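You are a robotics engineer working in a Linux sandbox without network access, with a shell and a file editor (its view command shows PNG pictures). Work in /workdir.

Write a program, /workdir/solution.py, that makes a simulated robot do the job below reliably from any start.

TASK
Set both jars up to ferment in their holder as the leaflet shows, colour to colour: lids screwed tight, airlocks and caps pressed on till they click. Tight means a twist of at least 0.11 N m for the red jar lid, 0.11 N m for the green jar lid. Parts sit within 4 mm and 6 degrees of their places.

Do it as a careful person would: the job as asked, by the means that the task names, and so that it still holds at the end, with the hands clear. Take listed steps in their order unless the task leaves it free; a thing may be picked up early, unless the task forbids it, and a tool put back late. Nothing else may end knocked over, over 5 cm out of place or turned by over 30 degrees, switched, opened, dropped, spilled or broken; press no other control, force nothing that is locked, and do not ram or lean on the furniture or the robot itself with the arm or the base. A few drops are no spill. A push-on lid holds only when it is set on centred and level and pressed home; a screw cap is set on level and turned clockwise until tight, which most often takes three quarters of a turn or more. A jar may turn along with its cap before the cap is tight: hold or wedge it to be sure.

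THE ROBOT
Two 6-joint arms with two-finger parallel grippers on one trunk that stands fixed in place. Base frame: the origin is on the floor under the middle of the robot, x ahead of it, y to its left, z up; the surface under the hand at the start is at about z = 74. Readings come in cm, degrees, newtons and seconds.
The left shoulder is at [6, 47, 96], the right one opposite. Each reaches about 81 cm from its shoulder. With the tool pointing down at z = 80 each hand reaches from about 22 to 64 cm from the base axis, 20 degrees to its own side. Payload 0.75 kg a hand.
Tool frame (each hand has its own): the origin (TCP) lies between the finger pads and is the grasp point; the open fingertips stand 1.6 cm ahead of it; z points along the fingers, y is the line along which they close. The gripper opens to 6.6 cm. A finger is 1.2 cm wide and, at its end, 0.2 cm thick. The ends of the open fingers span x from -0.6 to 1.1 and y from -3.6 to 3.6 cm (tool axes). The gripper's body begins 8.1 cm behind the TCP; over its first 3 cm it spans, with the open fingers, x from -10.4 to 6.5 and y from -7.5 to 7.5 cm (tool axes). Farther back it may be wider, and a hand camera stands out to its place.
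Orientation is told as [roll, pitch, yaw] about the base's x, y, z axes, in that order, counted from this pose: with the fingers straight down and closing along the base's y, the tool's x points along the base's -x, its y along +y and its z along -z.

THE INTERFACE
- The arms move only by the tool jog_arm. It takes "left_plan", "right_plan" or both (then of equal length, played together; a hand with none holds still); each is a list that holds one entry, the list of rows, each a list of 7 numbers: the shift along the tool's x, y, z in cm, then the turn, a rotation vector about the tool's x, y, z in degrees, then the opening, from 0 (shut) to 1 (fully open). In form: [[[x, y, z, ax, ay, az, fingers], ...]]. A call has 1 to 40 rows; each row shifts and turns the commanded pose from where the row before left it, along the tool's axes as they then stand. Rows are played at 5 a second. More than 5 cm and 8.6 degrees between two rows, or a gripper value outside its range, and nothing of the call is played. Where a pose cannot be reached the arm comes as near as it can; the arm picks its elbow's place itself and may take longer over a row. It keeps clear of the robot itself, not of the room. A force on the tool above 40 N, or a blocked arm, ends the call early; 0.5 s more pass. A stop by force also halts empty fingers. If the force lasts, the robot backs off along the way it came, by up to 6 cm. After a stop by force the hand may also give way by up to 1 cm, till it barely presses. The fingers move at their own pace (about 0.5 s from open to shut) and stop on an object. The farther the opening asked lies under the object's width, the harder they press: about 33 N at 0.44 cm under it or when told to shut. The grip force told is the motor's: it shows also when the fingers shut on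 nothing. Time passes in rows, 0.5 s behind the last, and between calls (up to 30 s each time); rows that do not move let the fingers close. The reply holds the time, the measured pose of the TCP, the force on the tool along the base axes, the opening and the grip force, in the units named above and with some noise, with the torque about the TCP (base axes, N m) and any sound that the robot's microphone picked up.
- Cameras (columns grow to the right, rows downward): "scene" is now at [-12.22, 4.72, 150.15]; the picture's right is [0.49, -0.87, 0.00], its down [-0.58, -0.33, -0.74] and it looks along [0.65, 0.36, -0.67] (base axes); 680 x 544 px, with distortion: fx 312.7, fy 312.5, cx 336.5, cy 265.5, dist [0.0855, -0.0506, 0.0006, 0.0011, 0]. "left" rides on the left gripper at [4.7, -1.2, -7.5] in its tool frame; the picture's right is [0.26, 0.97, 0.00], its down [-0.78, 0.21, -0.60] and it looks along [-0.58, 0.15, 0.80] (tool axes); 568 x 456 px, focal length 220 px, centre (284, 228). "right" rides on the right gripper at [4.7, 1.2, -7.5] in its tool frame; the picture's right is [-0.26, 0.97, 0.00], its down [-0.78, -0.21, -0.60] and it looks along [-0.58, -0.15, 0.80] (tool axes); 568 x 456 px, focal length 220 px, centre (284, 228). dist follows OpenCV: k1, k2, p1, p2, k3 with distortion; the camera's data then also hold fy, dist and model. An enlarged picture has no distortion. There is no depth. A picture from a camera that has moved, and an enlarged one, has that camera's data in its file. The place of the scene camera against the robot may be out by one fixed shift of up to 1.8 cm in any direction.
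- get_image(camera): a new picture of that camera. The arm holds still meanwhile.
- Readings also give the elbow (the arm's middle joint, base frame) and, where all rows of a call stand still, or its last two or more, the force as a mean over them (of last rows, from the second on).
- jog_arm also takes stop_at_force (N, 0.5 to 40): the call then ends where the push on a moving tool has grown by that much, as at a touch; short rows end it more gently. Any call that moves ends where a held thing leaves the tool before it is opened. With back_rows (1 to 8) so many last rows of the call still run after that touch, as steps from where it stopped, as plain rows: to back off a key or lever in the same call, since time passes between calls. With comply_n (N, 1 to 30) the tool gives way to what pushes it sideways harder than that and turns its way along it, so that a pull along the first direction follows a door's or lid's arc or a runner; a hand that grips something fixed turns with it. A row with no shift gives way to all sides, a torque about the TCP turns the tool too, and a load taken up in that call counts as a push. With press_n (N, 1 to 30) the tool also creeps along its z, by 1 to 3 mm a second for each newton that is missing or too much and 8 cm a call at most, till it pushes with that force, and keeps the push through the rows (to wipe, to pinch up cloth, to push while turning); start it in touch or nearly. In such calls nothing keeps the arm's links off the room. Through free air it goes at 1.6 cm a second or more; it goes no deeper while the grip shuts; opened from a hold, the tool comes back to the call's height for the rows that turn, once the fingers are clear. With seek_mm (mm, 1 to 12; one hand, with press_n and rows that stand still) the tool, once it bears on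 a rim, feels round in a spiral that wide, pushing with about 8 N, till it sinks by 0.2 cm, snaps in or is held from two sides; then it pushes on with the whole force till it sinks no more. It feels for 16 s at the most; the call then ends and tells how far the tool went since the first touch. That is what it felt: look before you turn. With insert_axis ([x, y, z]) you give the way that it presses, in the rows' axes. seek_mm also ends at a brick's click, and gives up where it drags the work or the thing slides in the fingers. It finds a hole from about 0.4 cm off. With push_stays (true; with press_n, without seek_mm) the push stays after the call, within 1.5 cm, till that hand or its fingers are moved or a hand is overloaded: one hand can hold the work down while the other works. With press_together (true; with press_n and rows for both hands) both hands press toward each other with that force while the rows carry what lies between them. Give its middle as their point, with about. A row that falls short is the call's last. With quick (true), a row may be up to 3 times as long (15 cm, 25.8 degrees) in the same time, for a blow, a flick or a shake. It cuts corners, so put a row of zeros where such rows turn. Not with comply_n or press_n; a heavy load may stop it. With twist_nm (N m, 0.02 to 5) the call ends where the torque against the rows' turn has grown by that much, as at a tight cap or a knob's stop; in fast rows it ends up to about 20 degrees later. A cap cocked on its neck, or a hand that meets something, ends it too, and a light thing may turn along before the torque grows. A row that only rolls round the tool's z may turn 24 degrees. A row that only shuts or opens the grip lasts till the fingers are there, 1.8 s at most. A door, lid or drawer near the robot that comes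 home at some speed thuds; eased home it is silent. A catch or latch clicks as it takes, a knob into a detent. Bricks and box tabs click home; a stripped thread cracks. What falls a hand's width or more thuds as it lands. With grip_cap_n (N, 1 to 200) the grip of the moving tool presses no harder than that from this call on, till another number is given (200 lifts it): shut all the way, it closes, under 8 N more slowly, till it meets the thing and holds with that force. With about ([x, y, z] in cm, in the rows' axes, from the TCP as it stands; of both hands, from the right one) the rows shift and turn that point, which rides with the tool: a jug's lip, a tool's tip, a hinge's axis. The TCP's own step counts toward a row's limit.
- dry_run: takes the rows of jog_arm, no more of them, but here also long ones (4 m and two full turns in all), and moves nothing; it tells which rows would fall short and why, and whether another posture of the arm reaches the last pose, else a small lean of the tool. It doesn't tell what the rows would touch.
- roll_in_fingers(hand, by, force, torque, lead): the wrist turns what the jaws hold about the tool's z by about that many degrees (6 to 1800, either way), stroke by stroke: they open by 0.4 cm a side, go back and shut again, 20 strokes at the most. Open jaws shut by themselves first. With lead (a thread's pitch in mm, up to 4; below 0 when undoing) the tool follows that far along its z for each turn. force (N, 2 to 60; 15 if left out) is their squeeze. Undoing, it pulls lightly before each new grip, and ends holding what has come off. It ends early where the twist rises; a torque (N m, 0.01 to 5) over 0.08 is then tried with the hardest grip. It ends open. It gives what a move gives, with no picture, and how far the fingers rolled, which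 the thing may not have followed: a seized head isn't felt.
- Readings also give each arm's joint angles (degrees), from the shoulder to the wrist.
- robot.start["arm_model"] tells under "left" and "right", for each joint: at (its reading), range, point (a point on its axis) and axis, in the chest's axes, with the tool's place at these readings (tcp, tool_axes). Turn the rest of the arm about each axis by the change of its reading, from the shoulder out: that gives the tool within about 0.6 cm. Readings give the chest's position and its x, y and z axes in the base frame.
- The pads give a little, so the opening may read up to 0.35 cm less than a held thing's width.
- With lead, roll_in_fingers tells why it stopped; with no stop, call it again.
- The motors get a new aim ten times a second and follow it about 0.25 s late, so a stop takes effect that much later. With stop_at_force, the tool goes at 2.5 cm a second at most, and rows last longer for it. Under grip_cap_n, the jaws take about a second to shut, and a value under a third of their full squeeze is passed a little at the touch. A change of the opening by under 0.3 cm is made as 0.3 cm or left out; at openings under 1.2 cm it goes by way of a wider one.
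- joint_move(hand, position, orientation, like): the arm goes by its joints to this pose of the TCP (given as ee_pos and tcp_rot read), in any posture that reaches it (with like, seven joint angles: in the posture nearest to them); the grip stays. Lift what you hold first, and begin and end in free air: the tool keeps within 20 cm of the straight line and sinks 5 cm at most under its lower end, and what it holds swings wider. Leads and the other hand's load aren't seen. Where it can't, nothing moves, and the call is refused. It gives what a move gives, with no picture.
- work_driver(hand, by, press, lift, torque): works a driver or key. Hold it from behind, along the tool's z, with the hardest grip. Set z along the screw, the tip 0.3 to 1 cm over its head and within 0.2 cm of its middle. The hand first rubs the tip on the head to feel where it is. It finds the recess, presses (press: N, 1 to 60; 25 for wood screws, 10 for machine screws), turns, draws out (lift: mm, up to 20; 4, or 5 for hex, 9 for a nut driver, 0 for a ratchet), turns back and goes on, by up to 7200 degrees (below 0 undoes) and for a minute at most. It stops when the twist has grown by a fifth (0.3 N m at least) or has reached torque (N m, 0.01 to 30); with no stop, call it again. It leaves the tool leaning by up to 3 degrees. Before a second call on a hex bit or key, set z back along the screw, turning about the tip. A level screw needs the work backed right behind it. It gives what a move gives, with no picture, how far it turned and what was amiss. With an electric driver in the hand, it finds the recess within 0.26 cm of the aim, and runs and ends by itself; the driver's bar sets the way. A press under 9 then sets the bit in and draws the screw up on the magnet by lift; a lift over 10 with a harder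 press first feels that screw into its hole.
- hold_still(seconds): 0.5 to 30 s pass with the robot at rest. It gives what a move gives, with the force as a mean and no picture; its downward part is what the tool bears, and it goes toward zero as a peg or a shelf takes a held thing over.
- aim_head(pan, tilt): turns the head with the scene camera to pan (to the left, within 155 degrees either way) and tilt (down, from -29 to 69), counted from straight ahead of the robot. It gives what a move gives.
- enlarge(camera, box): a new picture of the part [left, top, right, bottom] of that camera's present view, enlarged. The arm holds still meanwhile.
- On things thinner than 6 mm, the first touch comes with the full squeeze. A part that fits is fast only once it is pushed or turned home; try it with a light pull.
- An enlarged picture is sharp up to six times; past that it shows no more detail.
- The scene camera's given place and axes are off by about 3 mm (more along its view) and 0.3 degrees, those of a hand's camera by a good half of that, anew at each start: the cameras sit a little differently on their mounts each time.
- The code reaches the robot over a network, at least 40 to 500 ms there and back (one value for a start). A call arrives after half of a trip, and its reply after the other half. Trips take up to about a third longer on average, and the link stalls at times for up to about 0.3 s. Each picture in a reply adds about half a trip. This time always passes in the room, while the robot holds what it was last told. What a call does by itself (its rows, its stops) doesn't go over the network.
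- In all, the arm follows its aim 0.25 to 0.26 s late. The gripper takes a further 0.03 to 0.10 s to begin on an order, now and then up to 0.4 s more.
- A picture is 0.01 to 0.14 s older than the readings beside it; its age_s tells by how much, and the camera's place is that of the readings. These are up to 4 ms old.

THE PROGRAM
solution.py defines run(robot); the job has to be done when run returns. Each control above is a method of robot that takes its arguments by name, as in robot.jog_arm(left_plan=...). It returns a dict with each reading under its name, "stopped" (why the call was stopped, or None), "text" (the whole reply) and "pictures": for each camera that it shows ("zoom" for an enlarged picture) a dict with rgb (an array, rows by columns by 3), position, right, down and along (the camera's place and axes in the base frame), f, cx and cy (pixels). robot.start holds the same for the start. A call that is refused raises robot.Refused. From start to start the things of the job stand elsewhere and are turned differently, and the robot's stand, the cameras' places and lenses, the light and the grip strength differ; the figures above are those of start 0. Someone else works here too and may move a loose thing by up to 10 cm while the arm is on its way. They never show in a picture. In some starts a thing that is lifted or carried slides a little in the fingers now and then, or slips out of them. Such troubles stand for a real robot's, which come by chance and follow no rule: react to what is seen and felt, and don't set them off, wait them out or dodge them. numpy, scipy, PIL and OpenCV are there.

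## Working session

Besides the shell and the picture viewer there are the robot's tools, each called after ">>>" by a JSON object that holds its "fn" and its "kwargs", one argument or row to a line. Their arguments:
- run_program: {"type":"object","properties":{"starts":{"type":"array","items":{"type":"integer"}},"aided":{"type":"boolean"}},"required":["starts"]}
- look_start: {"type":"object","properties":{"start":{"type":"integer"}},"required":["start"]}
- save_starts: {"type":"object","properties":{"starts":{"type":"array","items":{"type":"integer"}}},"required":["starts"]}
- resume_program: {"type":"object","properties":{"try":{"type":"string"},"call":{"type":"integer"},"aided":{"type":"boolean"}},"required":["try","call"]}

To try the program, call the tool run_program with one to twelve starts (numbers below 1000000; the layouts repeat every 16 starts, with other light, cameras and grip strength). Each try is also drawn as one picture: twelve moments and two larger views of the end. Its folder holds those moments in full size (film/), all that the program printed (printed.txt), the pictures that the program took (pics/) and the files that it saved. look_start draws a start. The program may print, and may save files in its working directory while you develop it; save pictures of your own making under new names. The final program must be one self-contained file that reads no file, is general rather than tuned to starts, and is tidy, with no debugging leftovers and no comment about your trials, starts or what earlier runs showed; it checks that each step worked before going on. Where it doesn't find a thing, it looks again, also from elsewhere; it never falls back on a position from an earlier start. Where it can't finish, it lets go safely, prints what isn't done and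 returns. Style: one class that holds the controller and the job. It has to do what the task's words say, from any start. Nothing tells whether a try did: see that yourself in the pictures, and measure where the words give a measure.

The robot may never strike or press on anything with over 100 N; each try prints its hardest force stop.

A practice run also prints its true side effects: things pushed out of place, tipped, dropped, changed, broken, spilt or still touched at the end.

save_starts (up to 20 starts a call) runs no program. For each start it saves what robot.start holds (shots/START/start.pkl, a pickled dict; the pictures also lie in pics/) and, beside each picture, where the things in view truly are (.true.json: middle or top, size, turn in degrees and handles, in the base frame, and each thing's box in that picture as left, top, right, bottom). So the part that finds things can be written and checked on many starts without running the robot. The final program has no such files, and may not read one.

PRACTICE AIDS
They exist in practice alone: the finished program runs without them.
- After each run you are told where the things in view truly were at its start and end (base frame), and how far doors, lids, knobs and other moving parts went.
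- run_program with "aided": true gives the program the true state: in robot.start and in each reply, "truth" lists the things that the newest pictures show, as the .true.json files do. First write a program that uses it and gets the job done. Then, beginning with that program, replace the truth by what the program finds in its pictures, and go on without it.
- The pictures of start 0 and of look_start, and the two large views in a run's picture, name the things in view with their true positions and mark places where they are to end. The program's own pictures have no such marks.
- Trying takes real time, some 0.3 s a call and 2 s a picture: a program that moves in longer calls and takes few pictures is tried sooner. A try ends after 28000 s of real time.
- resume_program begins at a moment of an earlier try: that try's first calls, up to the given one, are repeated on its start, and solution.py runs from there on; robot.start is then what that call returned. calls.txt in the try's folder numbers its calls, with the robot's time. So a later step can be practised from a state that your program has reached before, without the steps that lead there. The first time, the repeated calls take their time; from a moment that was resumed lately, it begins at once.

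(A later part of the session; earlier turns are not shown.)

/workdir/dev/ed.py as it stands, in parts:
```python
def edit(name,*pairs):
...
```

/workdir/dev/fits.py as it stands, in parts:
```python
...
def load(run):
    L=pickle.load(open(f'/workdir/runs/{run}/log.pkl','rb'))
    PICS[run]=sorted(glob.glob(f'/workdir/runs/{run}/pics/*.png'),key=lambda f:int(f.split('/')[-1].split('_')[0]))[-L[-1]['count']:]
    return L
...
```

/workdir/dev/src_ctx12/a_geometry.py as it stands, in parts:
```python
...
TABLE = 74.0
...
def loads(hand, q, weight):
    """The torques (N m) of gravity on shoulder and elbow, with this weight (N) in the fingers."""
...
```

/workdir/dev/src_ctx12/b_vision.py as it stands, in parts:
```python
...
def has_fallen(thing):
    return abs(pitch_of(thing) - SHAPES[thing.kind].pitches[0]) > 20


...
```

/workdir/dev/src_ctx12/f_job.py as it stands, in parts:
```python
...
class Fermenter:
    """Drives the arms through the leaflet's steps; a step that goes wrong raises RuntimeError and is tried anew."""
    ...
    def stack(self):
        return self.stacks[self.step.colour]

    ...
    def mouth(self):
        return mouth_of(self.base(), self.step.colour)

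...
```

```bash
cd /workdir && cat dev/src/f_job.py | tail -n +381
```

```text
            raise RuntimeError(f"the {name_of(part)} slid in the fingers")

    def draw_in(self, arm, part):
        """Slides a held part nearer over the table if it is too heavy to be lifted so far out."""
        q = self.joints(arm)
        excess = loads(arm.name, q, weight_of(part))[0] - MOST_HEAVE
        if excess > 0:
            ways = [-(2 + 5.5 * excess) * heading(q[0] + angle) / heading(angle)[0] for angle in (0, -20, 20, -40, 40)]
            rooms = [room_to(self.world, part.p + UP + np.outer([0.5, 1], way)) for way in ways]
            way = ways[np.minimum(rooms, radius(part) + 1).argmax()]
            self.shift(arm, way, step=0.4)
            part.p = part.p + way

    def put_down(self, plan):
        """Sets the held part on the table at the plan's spot."""
        arm, spot = plan.release.arm, plan.spot
        p, R = grasp_pose(actual_hold(arm), spot, plan.release.turn)
        self.travel(arm, joints_for(arm, p + 2.5 * UP, R))
        if self.regard(arm):
            p, R = grasp_pose(actual_hold(arm), spot, plan.release.turn)
        self.slide(arm, p - 0.1 * UP, R, step=0.4)
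        self.let_go(arm, arm.hold.opening)
        if round(pitch_of(spot)) in SLANTS[1:]:
            spot = resting(spot.kind, spot.colour, middle(spot))
        self.loose.append(spot)
        self.world.things.append(spot)
        self.shift(arm, stand_off(spot.kind, R))
        self.find(arm, spot)

    def let_go(self, arm, opening):
        with suppress(RuntimeError):
            self.move(arm, [self.joints(arm)])
        self.set_fingers(arm, opening)

    def ferry(self, part, plan):
        self.pick(part, plan.grasp)
        self.put_down(plan)

    def set_upright(self, part):
        """Turns a fallen part over; how it then lies has to be seen anew."""
        plan = plan_righting(self.arms, self.world, part)
        if plan.cost == np.inf:
            raise RuntimeError(f"neither hand can set the {name_of(part)} upright")
        note("righting", plan.grasp.arm.name, plan.grasp.hold.tilt, "cost %.1f" % plan.cost, "pitch %.0f" % pitch_of(plan.spot), plan.spot.p)
        self.ferry(part, plan)
        raise RuntimeError(f"the {name_of(part)} had fallen over")

    def clear_ahead(self):
        """Moves those parts out of the holder's way that no hand could take once it is being filled."""
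        near = [part for part in self.loose if span(part.p - self.holder.p) < 25 and not has_fallen(part)]
        for part in [part for part in near if part.kind != "jar"]:
            stacks = [stack_up_to(self.holder, colour, part.kind) for colour in FILLING]
            gone = list(PARTS)[:list(PARTS).index(part.kind)]
            later = with_things(self.world, sum(stacks, [t for t in self.world.things if t.kind not in gone]))
            hindrance = cheapest(ferry_grasps(self.arms, later, part)).cost
            note(name_of(part), "later costs %.1f" % hindrance)
            if hindrance > 8:
                grasps = ferry_grasps(self.arms, self.world, part)
                mouth = stacks[0][-1].p + PARTS[part.kind].seated * UP
                seatings = plan_seatings(self.left, later, part, mouth, stacks[0] + [self.holder])
                crowded = with_things(self.world, sum(stacks, self.world.things))
                plan = plan_ferry(crowded, part, grasps, partial(plan_direct, self.left, seatings[:2]))
                if plan.cost < np.inf and plan.grasp.cost < hindrance - 3:
                    self.ferry(part, plan)

    def fetch(self):
        """Takes the step's part, by way of a handier place if need be, in a hold in which it can be seated."""
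        arm, step, colour = self.left, self.step, own_colour(self.step.kind, self.step.colour)
        parts = [part for part in self.loose if (part.kind, part.colour) == (step.kind, colour)]
        parts = [part for part in parts if not has_fallen(part)] or parts or self.scout(step.kind, colour)
        for part in parts:
            if step.attempts > 1 or has_fallen(part):
                self.inspect(part)
            if has_fallen(part):
                self.set_upright(part)
        seatings = plan_seatings(arm, self.world, parts[0], self.mouth(), self.stack() + [self.holder], step.tried)
        if not seatings:
            raise RuntimeError(f"the arm cannot bring the {step.kind} to the {step.colour} jar")
        plan, part = min(((plan_direct(arm, seatings, self.world, part), part) for part in parts),
                         key=lambda option: option[0].cost)
        if plan.cost > seatings[0].cost + 7:
            grasps = ferry_grasps(self.arms, self.world, part)
            detour = plan_ferry(self.world, part, grasps, partial(plan_direct, arm, seatings[:2]))
            if detour.cost < plan.cost:
                self.ferry(part, detour)
                plan, part = plan_direct(arm, seatings, self.world, detour.spot), detour.spot
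        if plan.cost == np.inf:
            raise RuntimeError(f"neither hand can get at the {name_of(part)}")
        note("tilt", plan.seating.hold.tilt, "cost %.1f" % plan.cost)
        step.seating = plan.seating
        self.pick(part, plan.grasp)

    # ---- seating

    def hover(self):
        """The pose that has the held part upright on its line over the mouth, both in sight of the hand camera."""
        over = make_thing(self.step.kind, None, self.mouth() + PARTS[self.step.kind].gap * (UP + self.step.slant))
        return grasp_pose(actual_hold(self.left), over, self.step.seating.turn)

    def run_up(self):
        """Brings the held part to its line, every big joint going the way in which it is to go on from there.

        The line slants so that shoulder and elbow can steer the part to either side of it without turning back.
        """
        arm, step = self.left, self.step
        q = joints_for(arm, *self.hover())
        by_shoulder, by_elbow = descents(arm.name, q)
        slope = np.clip((by_shoulder + by_elbow) / 2, -0.22, 0.12)
        step.slant, step.across = -slope * heading(q[0]), heading(q[0] + 90)
        for _ in range(4):
            p, R = self.hover()
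            self.slide(arm, p - 0.15 * step.across - wrist_motion(arm.name, q) @ RUN_UP, R)
            self.slide(arm, p - 0.15 * step.across, R, step=0.4, learn=0.4)
            self.measure()
            lean, miss, arm.side = np.degrees(span(self.pose(arm)[1] @ arm.held.R[:, 2])), self.miss(), 1
            steer = slope + miss @ heading(q[0]) / max(-miss[2] - 0.3, 0.3)
            note("miss", miss, "radial %.2f across %.2f" % (miss @ heading(q[0]), miss @ step.across), "lean %.1f" % lean, "steer %.2f in %.2f %.2f" % (steer, by_elbow, by_shoulder))
            if lean < 1.5 and span(miss) < 0.7 and miss[2] < -1 and by_elbow + 0.04 < steer < by_shoulder - 0.04:
                return

    def lower(self, depth):
        """Brings the held part down its line in small steps, to this depth or till it meets something."""
        play, behind, free = PARTS[self.step.kind].play, 0.0, self.reading["left_ft_force"][2]
        for _ in range(40):
            miss = self.miss()
            drop = np.clip(depth - miss[2], 0, 0.15 if abs(miss[2]) < 0.5 else 0.3)
            at_rim, push = -0.15 < miss[2] < 0.45, self.reading["left_ft_force"][2] - free
            met = push > 4.5 or behind > 0.2 + 2 * play if at_rim else behind > (0.2 if push > 4.5 else 0.7)
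            if abs(miss @ self.step.across) > 0.55 * play and -0.8 < miss[2] < -0.15:
                drop = 0.0
            elif drop < 0.07 or met or miss[2] > -0.15 and span(miss) > 0.35:
                return
            most = 0.12 if miss[2] < -0.15 else 0.06
            steer = np.clip(0.6 * miss, -most, most) - self.step.slant * np.clip(-miss[2], 0, drop)
            self.creep(self.left, np.r_[steer[:2], -drop])
            behind = max(0.0, behind + 0.85 * drop - (self.depth() - miss[2]))
            note("  sink" if depth > 0 else "  creep", self.miss(), "behind %.2f" % behind, self.reading["left_ft_force"])

    def line_up(self):
        """Brings the held part close over its mouth; tells whether it is well in line."""
        play = PARTS[self.step.kind].play
        self.run_up()
        for _ in range(4):
            self.lower(-0.45)
            self.measure(close=True)
            miss = self.miss()
            across = miss @ self.step.across
            note("close miss", miss, "across %.2f" % across)
            if span(miss - across * self.step.across) > play + 0.05 or miss[2] > -0.15:
                return span(miss) < play
            if abs(across) < 0.7 * play and miss[2] > -0.8:
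                return True
        return False

    def seat(self):
        """Puts the held part into its mouth, aiming a little differently each time that it catches on the rim."""
        arm, step, reach = self.left, self.step, PARTS[self.step.kind].reach
        p, R = self.hover()
        self.travel(arm, joints_for(arm, p + 1.5 * UP, R), self.stack() + [self.holder])
        step.tried.append(arm.hold.tilt)
        nudges = list(NUDGES)
        for _ in range(12):
            step.nudge, self.clicked = nudges[0] * heading(step.seating.turn), False
            if self.line_up():
                self.lower(reach)
                if self.depth() > max(reach - 0.3, 0.45):
                    return self.enter()
                nudges.append(nudges.pop(0))
            self.shift(arm, (max(self.depth(), 0) + 0.6) * UP, step=0.4)
        raise RuntimeError(f"the {name_of(arm.held)} does not go in")

    def screw(self):
        """Turns the lid clockwise, stroke by stroke, pressing on it so that the jar stays put."""
        arm, step, (first, last) = self.left, self.step, self.step.seating.arc
        if not arm.held:
            self.take_hold(self.stack()[-1], Record(arm=arm, hold=step.seating.hold, turn=step.seating.turn, aside=0))
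        hold, turn = actual_hold(arm), step.seating.turn
        foot = self.mouth() + (step.nudge - self.miss()) * [1, 1, 0] - PARTS["lid"].reach * UP

        def arc(start, end):
            lid = make_thing("lid", None, foot - min(step.turned / 900, 0.6) * UP)
            turns = between(start, end, int(abs(end - start) / 6) + 1)
            return [joints_for(arm, *grasp_pose(hold, lid, at)) for at in turns]

        for _ in range(int(1200 / (first - last)) + 1):
            self.move(arm, arc(turn, last), push=np.interp(step.turned, [400, 430, 700, 900], [5, 12, 12, 15]))
            twist = self.reading["left_torque"][2]
            step.twists += [twist] * int(step.turned < 300)
            step.turned += turn - last
            note("turned %.0f depth %.2f" % (step.turned, self.depth()), self.reading["left_torque"], self.reading["left_ft_force"], self.reading["left_opening"])
            margin = np.interp(step.turned, [650, 950], [2.0, 1.3])
            step.tight = step.turned > 590 and twist - np.median(step.twists) > margin * TIGHT
            if step.tight:
                return
            self.let_go(arm, FULL_OPENING)
            self.move(arm, arc(last, first))
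            arm.held, turn = hold.held, first
            self.command(arm, [arm.aim])
        raise RuntimeError(f"the {step.colour} lid does not come tight")

    def press(self, most, give):
        """Pushes straight down, harder and harder, until there is a click or the tool has sunk by give."""
        arm, (start, R) = self.left, self.pose(self.left)
        aim = start
        for push in np.arange(3, most + 1, 2.5):
            p = self.pose(arm)[0]
            if self.clicked or start[2] - p[2] > give or self.reading["left_ft_force"][2] > 35:
                return
            aim = np.r_[(aim + 0.6 * (start - p))[:2], p[2] - 0.1]
            self.slide(arm, aim, R, push=push)
            note("push", push, self.pose(arm)[0] - start, self.reading["left_ft_force"])

    def look_from_above(self):
        """Takes the empty hand over the part put in last and checks it; returns the pose that touches its top."""
        arm, part = self.left, self.stack()[-1]
        top = point_on(part, height(part))
        seatings = plan_seatings(arm, self.world, make_thing("cap", None, top), top, self.stack() + [self.holder])
        if not seatings:
            raise RuntimeError(f"the arm cannot get over the {name_of(part)}")
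        R = tool_axes(seatings[0].turn, seatings[0].hold.tilt)
        self.set_fingers(arm, FULL_OPENING)
        self.travel(arm, joints_for(arm, top - R @ FINGERTIP + stand_off("cap", R), R))
        return point_on(self.check(), height(part)) - R @ FINGERTIP, R

    def press_from_above(self):
        """Presses the part home with a fingertip on either side of its top: harder than a grip on it can."""
        arm, (p, R) = self.left, self.look_from_above()
        self.set_fingers(arm, RIM_OPENING)
        self.slide(arm, p + 1.2 * UP, R, learn=0.5)
        self.slide(arm, p + 0.2 * UP, R, step=0.3)
        note("press error", self.pose(arm)[0] - p)
        self.press(26, 1.3)
        self.let_go(arm, RIM_OPENING)
        self.shift(arm, 1.2 * UP)
        self.set_fingers(arm, FULL_OPENING)
        self.slide(arm, p + stand_off("cap", R), R)

    def withdraw(self):
        """Lets go of the part that is in, and draws back to where the hand camera sees it."""
        arm, kind = self.left, PARTS[self.step.kind]
        self.let_go(arm, min(kind.width + kind.release, FULL_OPENING))
        self.shift(arm, 2.5 * UP, step=0.6)
        self.set_fingers(arm, FULL_OPENING)
        self.shift(arm, stand_off(self.step.kind, self.pose(arm)[1]) - 1.5 * UP)

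    # ---- the job

    def install(self):
        """Does what is left to do of the step."""
        arm, step = self.left, self.step
        step.attempts += 1
        if step.seating and not self.is_in() and self.is_lost():
            part = self.enter()
            try:
                self.look_from_above()
            except RuntimeError:
                self.forget(part)
        if not self.is_in():
            self.fetch()
            self.seat()
        if step.kind == "lid" and not step.tight:
            self.screw()
        if arm.held:
            if step.kind in CLICKING:
                self.press(18, PARTS[step.kind].seated - self.depth() + 0.2)
            self.withdraw()
        if step.kind in CLICKING and not self.clicked:
            self.press_from_above()
        self.check()
        if step.kind in CLICKING and not self.clicked:
            raise RuntimeError(f"the {step.colour} {step.kind} does not click")
        self.done.append((step.kind, step.colour))

    def free_hands(self):
        """Opens the fingers that have lost their part, or that hold one which is in."""
        for arm in self.arms.values():
            if arm.held and arm is self.left and self.step and self.is_in():
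                self.withdraw()
            elif arm.held and not self.grips(arm):
                self.set_fingers(arm, arm.hold.opening)
                self.shift(arm, 3 * UP)

    def empty_hands(self):
        """Sets down on the table what the hands still hold."""
        for arm in self.arms.values():
            if arm.held:
                plan = plan_release(arm, self.world, actual_hold(arm))
                if plan.cost == np.inf:
                    raise RuntimeError(f"there is no room for the {name_of(arm.held)}")
                self.put_down(plan)

    def prepare(self):
        with suppress(RuntimeError):
            self.use(self.arms["right"])
        self.use(self.left)
        self.clear_ahead()

    def stand_clear(self):
        self.empty_hands()
        for arm in self.arms.values():
            self.park(arm)

    def persist(self, action):
        """Tries an action, with a new map and empty hands after each trouble; tells whether it got done."""
        for _ in range(ATTEMPTS):
            try:
                if self.troubled:
                    self.survey()
                    self.troubled = False
                    self.empty_hands()
                action()
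                return True
            except self.troubles as trouble:
                print("Trouble:", trouble)
                note("TROUBLE", trouble, "" if type(trouble) is RuntimeError else traceback.format_exc())
                self.troubled = True
                with suppress(*self.troubles):
                    self.free_hands()
        return False

    def accomplish(self, kind, colour):
        """Does one step of the leaflet for one jar; tells whether it got done."""
        self.step = Record(kind=kind, colour=colour, seating=None, nudge=0.0, slant=0.0, tried=[], attempts=0)
        return self.persist(self.install)

    def run(self):
        for arm in self.arms.values():
            self.take_over(arm)
        if self.persist(self.prepare):
            colours = sorted(FILLING, key=lambda colour: -span(mouth_of(self.holder, colour) - SHOULDER["left"]))
            for kind in PARTS:
                colours = [colour for colour in colours if self.accomplish(kind, colour)]
        if not self.persist(self.stand_clear):
            with suppress(*self.troubles):
                self.stand_clear()
        undone = [f"{kind} ({colour})" for kind in PARTS for colour in FILLING if (kind, colour) not in self.done]
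        print("Not done: " + ", ".join(undone) if undone else "Both jars are set up.")


def run(robot):
    Fermenter(robot).run()
```

```bash
cd /workdir/dev && cat t_route.py; grep -n "def is_lying" -A6 src/*.py; grep -n "def has_fallen" -A6 src/*.py; cat ed.py; ls
```

```text
# usage: t_route.py RUN.. -> the jar's route, old and new
from fits import *
import glob,os,time
old={}; exec(''.join(open(f).read() for f in sorted(glob.glob('/workdir/dev/src_ctx12/*.py'))),old)
runs=[os.path.basename(p) for a in sys.argv[1:] for p in sorted(glob.glob(f'/workdir/runs/{a}*'))]
def dense(c): return [q for a,b in zip(c,c[1:]) for q in between(a,b,12)]
for run in runs:
    L=pickle.load(open(f'/workdir/runs/{run}/log.pkl','rb'))
    for d in L:
        if d['type']=='state' and d['step'][0]=='jar':
            J=Fermenter.__new__(Fermenter); vars(J).update(pickle.loads(d['state'])); arm=J.left
            part=[p for p in J.loose if (p.kind,p.colour)==d['step']]
            if not part or has_fallen(part[0]): continue
            part=part[0]
            S=plan_seatings(arm,J.world,part,J.mouth(),J.stack()+[J.holder]); plan=plan_direct(arm,S,J.world,part)
            if plan.cost==np.inf: continue
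            p,R=aim_at(plan.grasp,part); arm.held,arm.hold=moved(part,-p@R,R.T),plan.grasp.hold; arm.opening=6.6
            J.step.seating=plan.seating; J.forget(part); start=joints_for(arm,p+3.3*UP,R)
            p,R=J.hover(); goal=joints_for(arm,p+1.5*UP,R); s=f"{run[-3:]} {d['step'][1]:5s} tilt {arm.hold.tilt}"
            for f in (plan_route,):
                t=time.time(); c=f(arm,J.world,start,goal,J.stack()+[J.holder],1.5,0); t=time.time()-t
                Q=dense(c); H=[moved(arm.held,*pose_of(arm,q)) for q in Q]; z=[h.p[2]-TABLE for h in H]
                off=max(span(pose_of(arm,q)[0]-pose_of(arm,r)[0]) for q,r in zip(c[2:-2],between(c[1],c[-2],4)))
                s+=f" | up {z[11]:4.1f} top {max(z):4.1f} lean {max(pitch_of(h) for h in H):4.1f} room {min(clearance(arm,J.world,q,6.6,(),arm.held) for q in Q[11:]):4.1f} heave {max(loads('left',q,3.3)[0] for q in Q[11:]):4.1f} off {off:2.0f} jar {min(span(h.p-t.p) for h in H for t in J.world.things if t.kind in('jar','cap')):4.1f} t {t:.1f}"
            print(s)
            if os.environ.get('V'):
                print('  jars',[t.p[:2].round(1) for t in J.world.things if t.kind=='jar'],'leaflets',[(l.foot.round(0),l.half) for l in J.world.leaflets])
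                for q in dense(c)[11::4]: print('   ',moved(arm.held,*pose_of(arm,q)).p,q.round(0),'%.1f'%clearance(arm,J.world,q,6.6,(),arm.held))
src/b_vision.py:78:def is_lying(thing):
src/b_vision.py-79-    return 20 < pitch_of(thing) < 160
src/b_vision.py-80-
src/b_vision.py-81-
src/b_vision.py-82-def has_fallen(thing):
src/b_vision.py-83-    return abs(pitch_of(thing) - SHAPES[thing.kind].pitches[0]) > 20
src/b_vision.py-84-
src/b_vision.py:82:def has_fallen(thing):
src/b_vision.py-83-    return abs(pitch_of(thing) - SHAPES[thing.kind].pitches[0]) > 20
src/b_vision.py-84-
src/b_vision.py-85-
src/b_vision.py-86-def circle(r, z, count, x=0.0):
src/b_vision.py-87-    """Points and tangents."""
src/b_vision.py-88-    angle = (np.arange(count) + 0.5) * 2 * np.pi / count
def edit(name,*pairs):
    path=name if '/' in name else f'/workdir/dev/src/{name}.py'; s=open(path).read()
    for a,b in zip(pairs[::2],pairs[1::2]):
        if isinstance(a,tuple):
            i=s.index(a[0]); j=s.index(a[1],i); s=s[:i]+b+s[j:]
        else:
            assert s.count(a)==1,(s.count(a),a); s=s.replace(a,b)
    open(path,'w').write(s)
anchor.py
bias.py
bias2.py
build.py
cal1.py
cal2.py
cal3.pkl
cal3.py
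cal4.py
cal5.py
checks.py
debug.py
e1.py
e10.py
e2.py
e3.py
e4.py
e5.py
e6.py
e7.py
e8.py
e9.py
ed.py
fallen.py
final_046.py
fit0.py
fits.py
heave.py
jarfit.py
jarin.py
lagfit.py
lagview.py
lib0.py
lib1.py
lib2.py
lint.py
m1.py
mk.sh
mos.py
old_f_job_032.py
old_f_job_033.py
p2.py
poses.py
quant.py
quant2.py
refine.py
refit.py
resurvey.py
scale.py
sh.py
slides.py
slides2.py
src
src_ctx10
src_ctx11
src_ctx12
src_ctx9_start
steps.py
stiff.py
t1.py
t2.py
t_carry.py
t_f2.py
t_f3.py
t_fallen.py
t_held.py
t_holder.py
t_holder2.py
t_insp.py
t_lying.py
t_plan.py
t_right.py
t_route.py
t_scout.py
t_sink.py
t_slip2.py
t_slips.py
t_survey.py
t_under.py
tabs.pkl
tmp.py
tr.py
track.py
util.py
verify.py
x1.py
x2.py
x3.py
x4.py
x5.py
x6.py
x7.py
x8.py
zstat.py
```

```bash
cd /workdir/dev && cp -r src src_ctx13 && python3 - <<'E'
from ed import edit
edit('d_plan',
'''# level: where the pads take the part; floor: how low the fingertips may reach on it; width: the opening then;
# slack, release: how much wider the fingers open to take it and to let go of it; base: the kind of thing whose
# mouth takes it; gap: how far above that mouth its foot is lined up; play: how far aside it still goes in; and how
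# far below the mouth its foot is when the hand has lowered it (reach) and in the end (seated).
''',
'''# level: where the pads take the part; overlap: how far the fingertips are to reach past that point; floor: how low
# they may reach on it; width: the opening then; slack, release: how much wider the fingers open to take it and to
# let go of it; base: the kind of thing whose mouth takes it; gap: how far above that mouth its foot is lined up;
# play: how far aside it still goes in; and how far below the mouth its foot is when the hand has lowered it (reach)
# and in the end (seated).
''',
'Record(level=7.0, floor','Record(level=7.0, overlap=2.4, floor',
'Record(level=2.35, floor','Record(level=2.35, overlap=1.0, floor',
'Record(level=0.9, floor','Record(level=0.9, overlap=1.0, floor',
'Record(level=3.6, floor','Record(level=3.6, overlap=1.0, floor',
'Record(level=2.7, floor','Record(level=2.7, overlap=1.0, floor',
'Record(level=0.7, floor','Record(level=0.7, overlap=1.0, floor',
'level=None, overlap=1.0, slack=None):','level=None, overlap=None, slack=None):',
'    level, width = level or part.level, part.width\n','    level, overlap, width = level or part.level, overlap or part.overlap, part.width\n',
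'- TABLE - 0.5, 0.3, overlap)','- TABLE - 0.5, 0.3, 1.0)',
'JAR_CARRY = TABLE + 12.6','JAR_CARRY = TABLE + 11.3')
E
cat > t_deep.py <<'E'
from fits import *
import glob,os
old={}; exec(''.join(open(f).read() for f in sorted(glob.glob('/workdir/dev/src_ctx13/*.py'))),old)
runs=[os.path.basename(p) for a in sys.argv[1:] for p in sorted(glob.glob(f'/workdir/runs/{a}*'))]
for run in runs:
    L=pickle.load(open(f'/workdir/runs/{run}/log.pkl','rb'))
    for d in L:
        if d['type']=='state' and d['step'][0]=='jar':
            J=Fermenter.__new__(Fermenter); vars(J).update(pickle.loads(d['state'])); arm=J.left
            part=[p for p in J.loose if (p.kind,p.colour)==d['step']]
            if not part or has_fallen(part[0]): continue
            part=part[0]; s=f"{run[-3:]} {d['step'][1]:5s}"
            for g in (old,globals()):
                S=g['plan_seatings'](arm,J.world,part,J.mouth(),J.stack()+[J.holder]); plan=g['plan_direct'](arm,S,J.world,part)
                F=g['ferry_grasps'](J.arms,J.world,part)
                s+=f" | seat {S[0].cost if S else np.inf:5.1f} n{len(S)} direct {plan.cost:5.1f} tilt {plan.seating.hold.tilt if plan.cost<np.inf else '--'} ferry {F[0].cost if F else np.inf:4.1f}"
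            print(s,flush=True)
E
head -20 fits.py; python3 t_deep.py 046 049
```

```text
# usage: fits.py RUN 'filter on d,i' cols  -> overlays of logged fits
import sys,pickle,glob; sys.path.insert(0,'/workdir/dev')
from util import sheet
exec(''.join(open(f).read() for f in sorted(glob.glob('/workdir/dev/src/*.py'))))
np.set_printoptions(precision=2,suppress=True,linewidth=200)
PICS={}
def note(*a): print("    ",*a)
def load(run):
    L=pickle.load(open(f'/workdir/runs/{run}/log.pkl','rb'))
    PICS[run]=sorted(glob.glob(f'/workdir/runs/{run}/pics/*.png'),key=lambda f:int(f.split('/')[-1].split('_')[0]))[-L[-1]['count']:]
    return L
def view_of(run,d):
    rgb=cv2.imread(PICS[run][d['pic']])[...,::-1].copy()
    v=make_view(Record(**d['cam']),rgb,d['gains']); hide(v,np.unpackbits(d['hidden'])[:rgb.shape[0]*rgb.shape[1]].reshape(rgb.shape[:2])>0); return v
def overlay(v,things,im=None,col=(0,255,255),scale=1):
    if im is None:
        im=v.rgb.copy(); im[v.hidden]=im[v.hidden]*.6+[0,0,60]
        if scale>1: im=cv2.resize(im,None,fx=scale,fy=scale,interpolation=cv2.INTER_CUBIC)
    for t in things:
        for u in project(v,outline(t,v.eye)[0]):Traceback (most recent call last):
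  File "/workdir/dev/t_deep.py", line 6, in <module>
    L=pickle.load(open(f'/workdir/runs/{run}/log.pkl','rb'))
                  ~~~~^^^^^^^^^^^^^^^^^^^^^^^^^^^^^^^^^^^^^
FileNotFoundError: [Errno 2] No such file or directory: '/workdir/runs/046_start100/log.pkl'
```

```bash
cd /workdir/dev && time python3 t_deep.py 049 050
```

```text
109 green | seat   0.6 n7 direct   0.7 tilt 30 ferry  0.1 | seat   1.1 n7 direct   1.2 tilt 30 ferry  0.1
109 red   | seat   0.0 n7 direct   0.0 tilt 25 ferry  0.1 | seat   0.0 n7 direct   0.0 tilt 25 ferry  0.1
112 green | seat   0.3 n7 direct   0.4 tilt 25 ferry  0.0 | seat   0.4 n7 direct   0.5 tilt 25 ferry  0.0
112 red   | seat   0.9 n7 direct   1.1 tilt 25 ferry  0.0 | seat   1.0 n7 direct   1.3 tilt 25 ferry  0.0
113 green | seat   4.2 n4 direct   5.0 tilt 40 ferry  0.0 | seat   5.8 n4 direct   6.7 tilt 40 ferry  0.0
113 red   | seat   0.0 n7 direct   0.0 tilt 25 ferry  0.0 | seat   0.0 n7 direct   0.0 tilt 25 ferry  0.0
114 green | seat   0.0 n7 direct   0.6 tilt 25 ferry  0.0 | seat   0.1 n7 direct   0.7 tilt 25 ferry  0.0
114 red   | seat   0.0 n7 direct   0.0 tilt 25 ferry  0.0 | seat   0.0 n7 direct   0.1 tilt 25 ferry  0.0
115 red   | seat   0.0 n7 direct   0.1 tilt 25 ferry  0.0 | seat   0.1 n7 direct   0.2 tilt 25 ferry  0.0
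115 green | seat   0.1 n7 direct   0.1 tilt 25 ferry  0.5 | seat   0.2 n7 direct   0.3 tilt 25 ferry  0.5
116 green | seat   1.6 n6 direct   2.1 tilt 35 ferry  0.0 | seat   2.5 n6 direct   3.0 tilt 35 ferry  0.0
116 red   | seat   0.0 n7 direct   0.0 tilt 25 ferry  0.0 | seat   0.0 n7 direct   0.0 tilt 25 ferry  0.0
117 green | seat   0.3 n7 direct   0.4 tilt 25 ferry  0.0 | seat   0.3 n7 direct   0.5 tilt 25 ferry  0.0
117 red   | seat   0.7 n7 direct   0.7 tilt 25 ferry  0.0 | seat   0.9 n7 direct   0.9 tilt 25 ferry  0.0
118 red   | seat   0.0 n7 direct   0.4 tilt 25 ferry  0.0 | seat   0.0 n7 direct   0.4 tilt 25 ferry  0.0
118 green | seat   0.1 n7 direct   0.3 tilt 25 ferry  0.0 | seat   0.2 n7 direct   0.3 tilt 25 ferry  0.0
119 red   | seat   0.0 n7 direct   0.2 tilt 25 ferry  0.0 | seat   0.0 n7 direct   0.3 tilt 25 ferry  0.0
119 green | seat   0.1 n7 direct   0.1 tilt 25 ferry  0.0 | seat   0.1 n7 direct   0.2 tilt 25 ferry  0.0
120 red   | seat   0.2 n7 direct   0.2 tilt 25 ferry  0.0 | seat   0.3 n7 direct   0.5 tilt 30 ferry  0.0
120 green | seat   0.0 n7 direct   0.1 tilt 25 ferry  0.0 | seat   0.0 n7 direct   0.2 tilt 25 ferry  0.0
121 green | seat   2.9 n5 direct   3.5 tilt 40 ferry  0.0 | seat   4.0 n5 direct   4.6 tilt 40 ferry  0.0
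121 red   | seat   0.0 n7 direct   0.3 tilt 25 ferry  0.0 | seat   0.0 n7 direct   0.3 tilt 25 ferry  0.0
122 green | seat   0.0 n7 direct   0.0 tilt 25 ferry  0.0 | seat   0.0 n7 direct   0.0 tilt 25 ferry  0.0
122 red   | seat   0.1 n7 direct   0.7 tilt 25 ferry  0.0 | seat   0.2 n7 direct   0.8 tilt 25 ferry  0.0
123 green | seat   0.0 n7 direct   0.4 tilt 25 ferry  0.0 | seat   0.0 n7 direct   0.4 tilt 25 ferry  0.0
123 red   | seat   0.0 n7 direct   0.1 tilt 25 ferry  0.0 | seat   0.0 n7 direct   0.1 tilt 25 ferry  0.0
124 green | seat   0.0 n7 direct   0.6 tilt 25 ferry  0.0 | seat   0.0 n7 direct   0.6 tilt 25 ferry  0.0
124 red   | seat   0.1 n7 direct   0.5 tilt 25 ferry  0.0 | seat   0.2 n7 direct   0.6 tilt 25 ferry  0.0
125 green | seat   0.6 n7 direct   0.6 tilt 30 ferry  0.1 | seat   1.0 n7 direct   1.1 tilt 30 ferry  0.1
125 red   | seat   0.0 n7 direct   0.0 tilt 25 ferry  0.1 | seat   0.0 n7 direct   0.0 tilt 25 ferry  0.1
126 green | seat   0.0 n7 direct   0.0 tilt 25 ferry  0.1 | seat   0.0 n7 direct   0.0 tilt 25 ferry  0.2
126 red   | seat   0.2 n7 direct   0.6 tilt 25 ferry  0.0 | seat   0.3 n7 direct   0.7 tilt 25 ferry  0.0
127 red   | seat   0.5 n7 direct   0.9 tilt 30 ferry  0.0 | seat   1.0 n7 direct   1.4 tilt 30 ferry  0.0
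127 green | seat   0.0 n7 direct   2.6 tilt 35 ferry  2.0 | seat   0.0 n7 direct   4.7 tilt 40 ferry  3.2
128 green | seat   0.3 n7 direct   0.4 tilt 25 ferry  0.0 | seat   0.4 n7 direct   0.6 tilt 25 ferry  0.0
128 red   | seat   0.9 n7 direct   1.2 tilt 25 ferry  0.0 | seat   1.1 n7 direct   1.3 tilt 25 ferry  0.0
129 green | seat   4.1 n4 direct   4.9 tilt 40 ferry  0.0 | seat   5.6 n4 direct   6.5 tilt 40 ferry  0.0
129 red   | seat   0.0 n7 direct   0.0 tilt 25 ferry  0.0 | seat   0.0 n7 direct   0.0 tilt 25 ferry  0.0
130 green | seat   0.0 n7 direct   0.6 tilt 25 ferry  0.0 | seat   0.1 n7 direct   0.7 tilt 25 ferry  0.0
130 red   | seat   0.0 n7 direct   0.0 tilt 25 ferry  0.0 | seat   0.0 n7 direct   0.1 tilt 25 ferry  0.0
131 red   | seat   0.0 n7 direct   0.2 tilt 25 ferry  0.0 | seat   0.1 n7 direct   0.2 tilt 25 ferry  0.0
131 green | seat   0.2 n7 direct   0.2 tilt 25 ferry  0.5 | seat   0.2 n7 direct   0.3 tilt 25 ferry  0.5
132 green | seat   1.6 n6 direct   2.1 tilt 35 ferry  0.0 | seat   2.4 n6 direct   2.9 tilt 35 ferry  0.0
132 red   | seat   0.0 n7 direct   0.0 tilt 25 ferry  0.0 | seat   0.0 n7 direct   0.0 tilt 25 ferry  0.0
133 green | seat   0.2 n7 direct   0.3 tilt 25 ferry  0.0 | seat   0.3 n7 direct   0.5 tilt 25 ferry  0.0
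133 red   | seat   0.6 n7 direct   0.6 tilt 25 ferry  0.0 | seat   0.7 n7 direct   0.8 tilt 25 ferry  0.0
138 green | seat   0.0 n7 direct   0.0 tilt 25 ferry  0.0 | seat   0.0 n7 direct   0.0 tilt 25 ferry  0.0
138 red   | seat   0.1 n7 direct   0.7 tilt 25 ferry  0.0 | seat   0.1 n7 direct   0.8 tilt 25 ferry  0.0
real	1m56.338s
user	1m55.898s
sys	0m0.418s
```

```bash
cd /workdir/dev && cat debug.py | head -80; ls ../runs | tail -15; python3 t_route.py 049_start113 049_start121 049_start116 050_start127 050_start131
```

```text
# ---- development only
import pickle, time, traceback, base64, zlib
np.set_printoptions(precision=2, suppress=True, linewidth=200)
LOG = []
STATE = None
TRACE = open('trace.txt', 'w')
def trace(*a): print(*a, file=TRACE, flush=True)


class Spy:
    def __init__(s, robot, n=0):
        s.r, s.start, s.Refused, s.n, s.pic, s.truth = robot, robot.start, robot.Refused, n, -1, robot.start.get('truth')
        s.t = robot.start.get('time_s', 0)

    def __getattr__(s, name):
        def call(**k):
            s.n += 1
            r = getattr(s.r, name)(**k)
            s.t = r.get('time_s', s.t)
            if r.get('pictures'): s.pic += 1
            if r.get('truth'): s.truth = r['truth']
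            odd = [x for x in r['text'].split('\n') if x.strip() and ('out of reach' in x or not x.startswith(('time', 'left', 'right', 'chest', 'head ', 'truth')))]
            if name in ('jog_arm', 'hold_still', 'joint_move') and odd: trace(f'   [{s.n}]', odd)
            LOG.append(dict(type='call', n=s.n, name=name, args=k, reply={a: b for a, b in r.items() if a not in ('pictures', 'text')}, odd=odd))
            return r
        return call


def snap(t): return Record(**{k: np.copy(v) if isinstance(v, np.ndarray) else v for k, v in vars(t).items()})


_fit = fit
def fit(view, things, spread, pivot, yaw=0.0, tries=(1200, 600, 600)):
    r = _fit(view, things, spread, pivot, yaw, tries)
    if hasattr(view, 'q'):
        LOG.append(dict(type='fit', n=SPY.n, pic=SPY.pic, cam={k: getattr(view, k) for k in ('eye', 'axes', 'f', 'centre', 'size', 'q')}, gains=view.gains,
                        hidden=np.packbits(view.hidden), things=[snap(t) for t in things], spread=spread, pivot=pivot, yaw=yaw, tries=tries,
                        out=[snap(t) for t in r.things], quality=r.quality, truth=SPY.truth))
        trace(f"   [{SPY.n}] fit {things[0].kind}x{len(things)} q{r.quality:.2f} shift {r.shift} turn {rotvec(r.turn).round(1)}")
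    return r


_make_view = make_view
def make_view(camera, rgb, gains):
    v = _make_view(camera, rgb, gains); v.gains = gains
    return v


def note(*a): trace(f'   [{SPY.n}]', *a)


def traced(name):
    inner = getattr(Fermenter, name)
    def outer(self, *a, **k):
        if name == 'install':
            a2 = (self.step.kind, self.step.colour)
            if not self.step.seating: LOG.append(dict(type='state', n=SPY.n, step=a2, state=pickle.dumps({x: y for x, y in vars(self).items() if x not in ('robot', 'reading', 'troubles') and not callable(y)})))
        trace(f"[{SPY.n}] t{SPY.t:.0f} cpu{time.process_time():.0f} {name}", *[x if isinstance(x, str) else getattr(x, 'name', getattr(x, 'kind', '')) for x in (a2 if name == 'install' else a)])
        try:
            return inner(self, *a, **k)
        finally:
            if name == 'calibrate': trace('   errors', a[0].errors, 'gains', a[0].gains, 'bias', a[0].bias.ravel())
    setattr(Fermenter, name, outer)


for _n in ('survey', 'calibrate', 'install', 'pick', 'ferry', 'line_up', 'check', 'take_stock', 'free_hands', 'screw', 'press', 'press_from_above', 'put_down', 'scout', 'clear_ahead', 'inspect', 'set_upright'):
    if hasattr(Fermenter, _n): traced(_n)


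def run(robot):
    global SPY
    SPY = Spy(robot, STATE[0] if STATE else 0)
    try:
        if STATE:
            job = Fermenter(SPY); vars(job).update(pickle.loads(zlib.decompress(base64.b64decode(STATE[1])))); job.robot = SPY
            job.reading = robot.start if 'left_ee_pos' in robot.start else robot.hold_still(seconds=0.5)
            SPY.n += 'left_ee_pos' not in robot.start
            inner = job.accomplish; job.accomplish = lambda k, c: (k, c) in job.done or inner(k, c); job.prepare = lambda: None
050_start128
050_start129
050_start130
050_start131
050_start132
050_start133
050_start138
051_start131
052_start131
053_start131
054_start131
055_start113
056_start113
057_start123
058_start123
113 green tilt 40 | up  4.8 top  6.8 lean  2.2 room  2.3 heave 11.6 off  0 jar 15.9 t 0.1
113 red   tilt 25 | up  4.9 top  6.8 lean  0.0 room  2.2 heave 10.4 off  0 jar 13.2 t 0.1
121 green tilt 40 | up  4.8 top  6.8 lean  0.3 room  2.8 heave 11.3 off  0 jar 21.3 t 0.1
121 red   tilt 25 | up  4.9 top  6.7 lean  0.1 room  2.3 heave  9.9 off  0 jar 11.0 t 0.1
116 green tilt 35 | up  4.8 top  6.8 lean  0.3 room  2.7 heave 11.2 off  0 jar 13.1 t 0.1
116 red   tilt 25 | up  4.9 top  6.7 lean  0.0 room  2.3 heave  9.6 off  0 jar 10.7 t 0.1
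127 red   tilt 30 | up  4.9 top  6.8 lean  0.3 room  2.8 heave 11.0 off  0 jar 22.2 t 0.1
127 green tilt 40 | up 15.3 top 15.5 lean  0.5 room  1.6 heave 11.7 off  4 jar 10.7 t 5.0
131 red   tilt 25 | up  4.9 top  6.8 lean  0.1 room  2.9 heave 10.6 off  0 jar 17.0 t 0.1
131 green tilt 25 | up  4.9 top  6.8 lean  0.1 room  2.6 heave 11.2 off  4 jar 10.4 t 0.1
```

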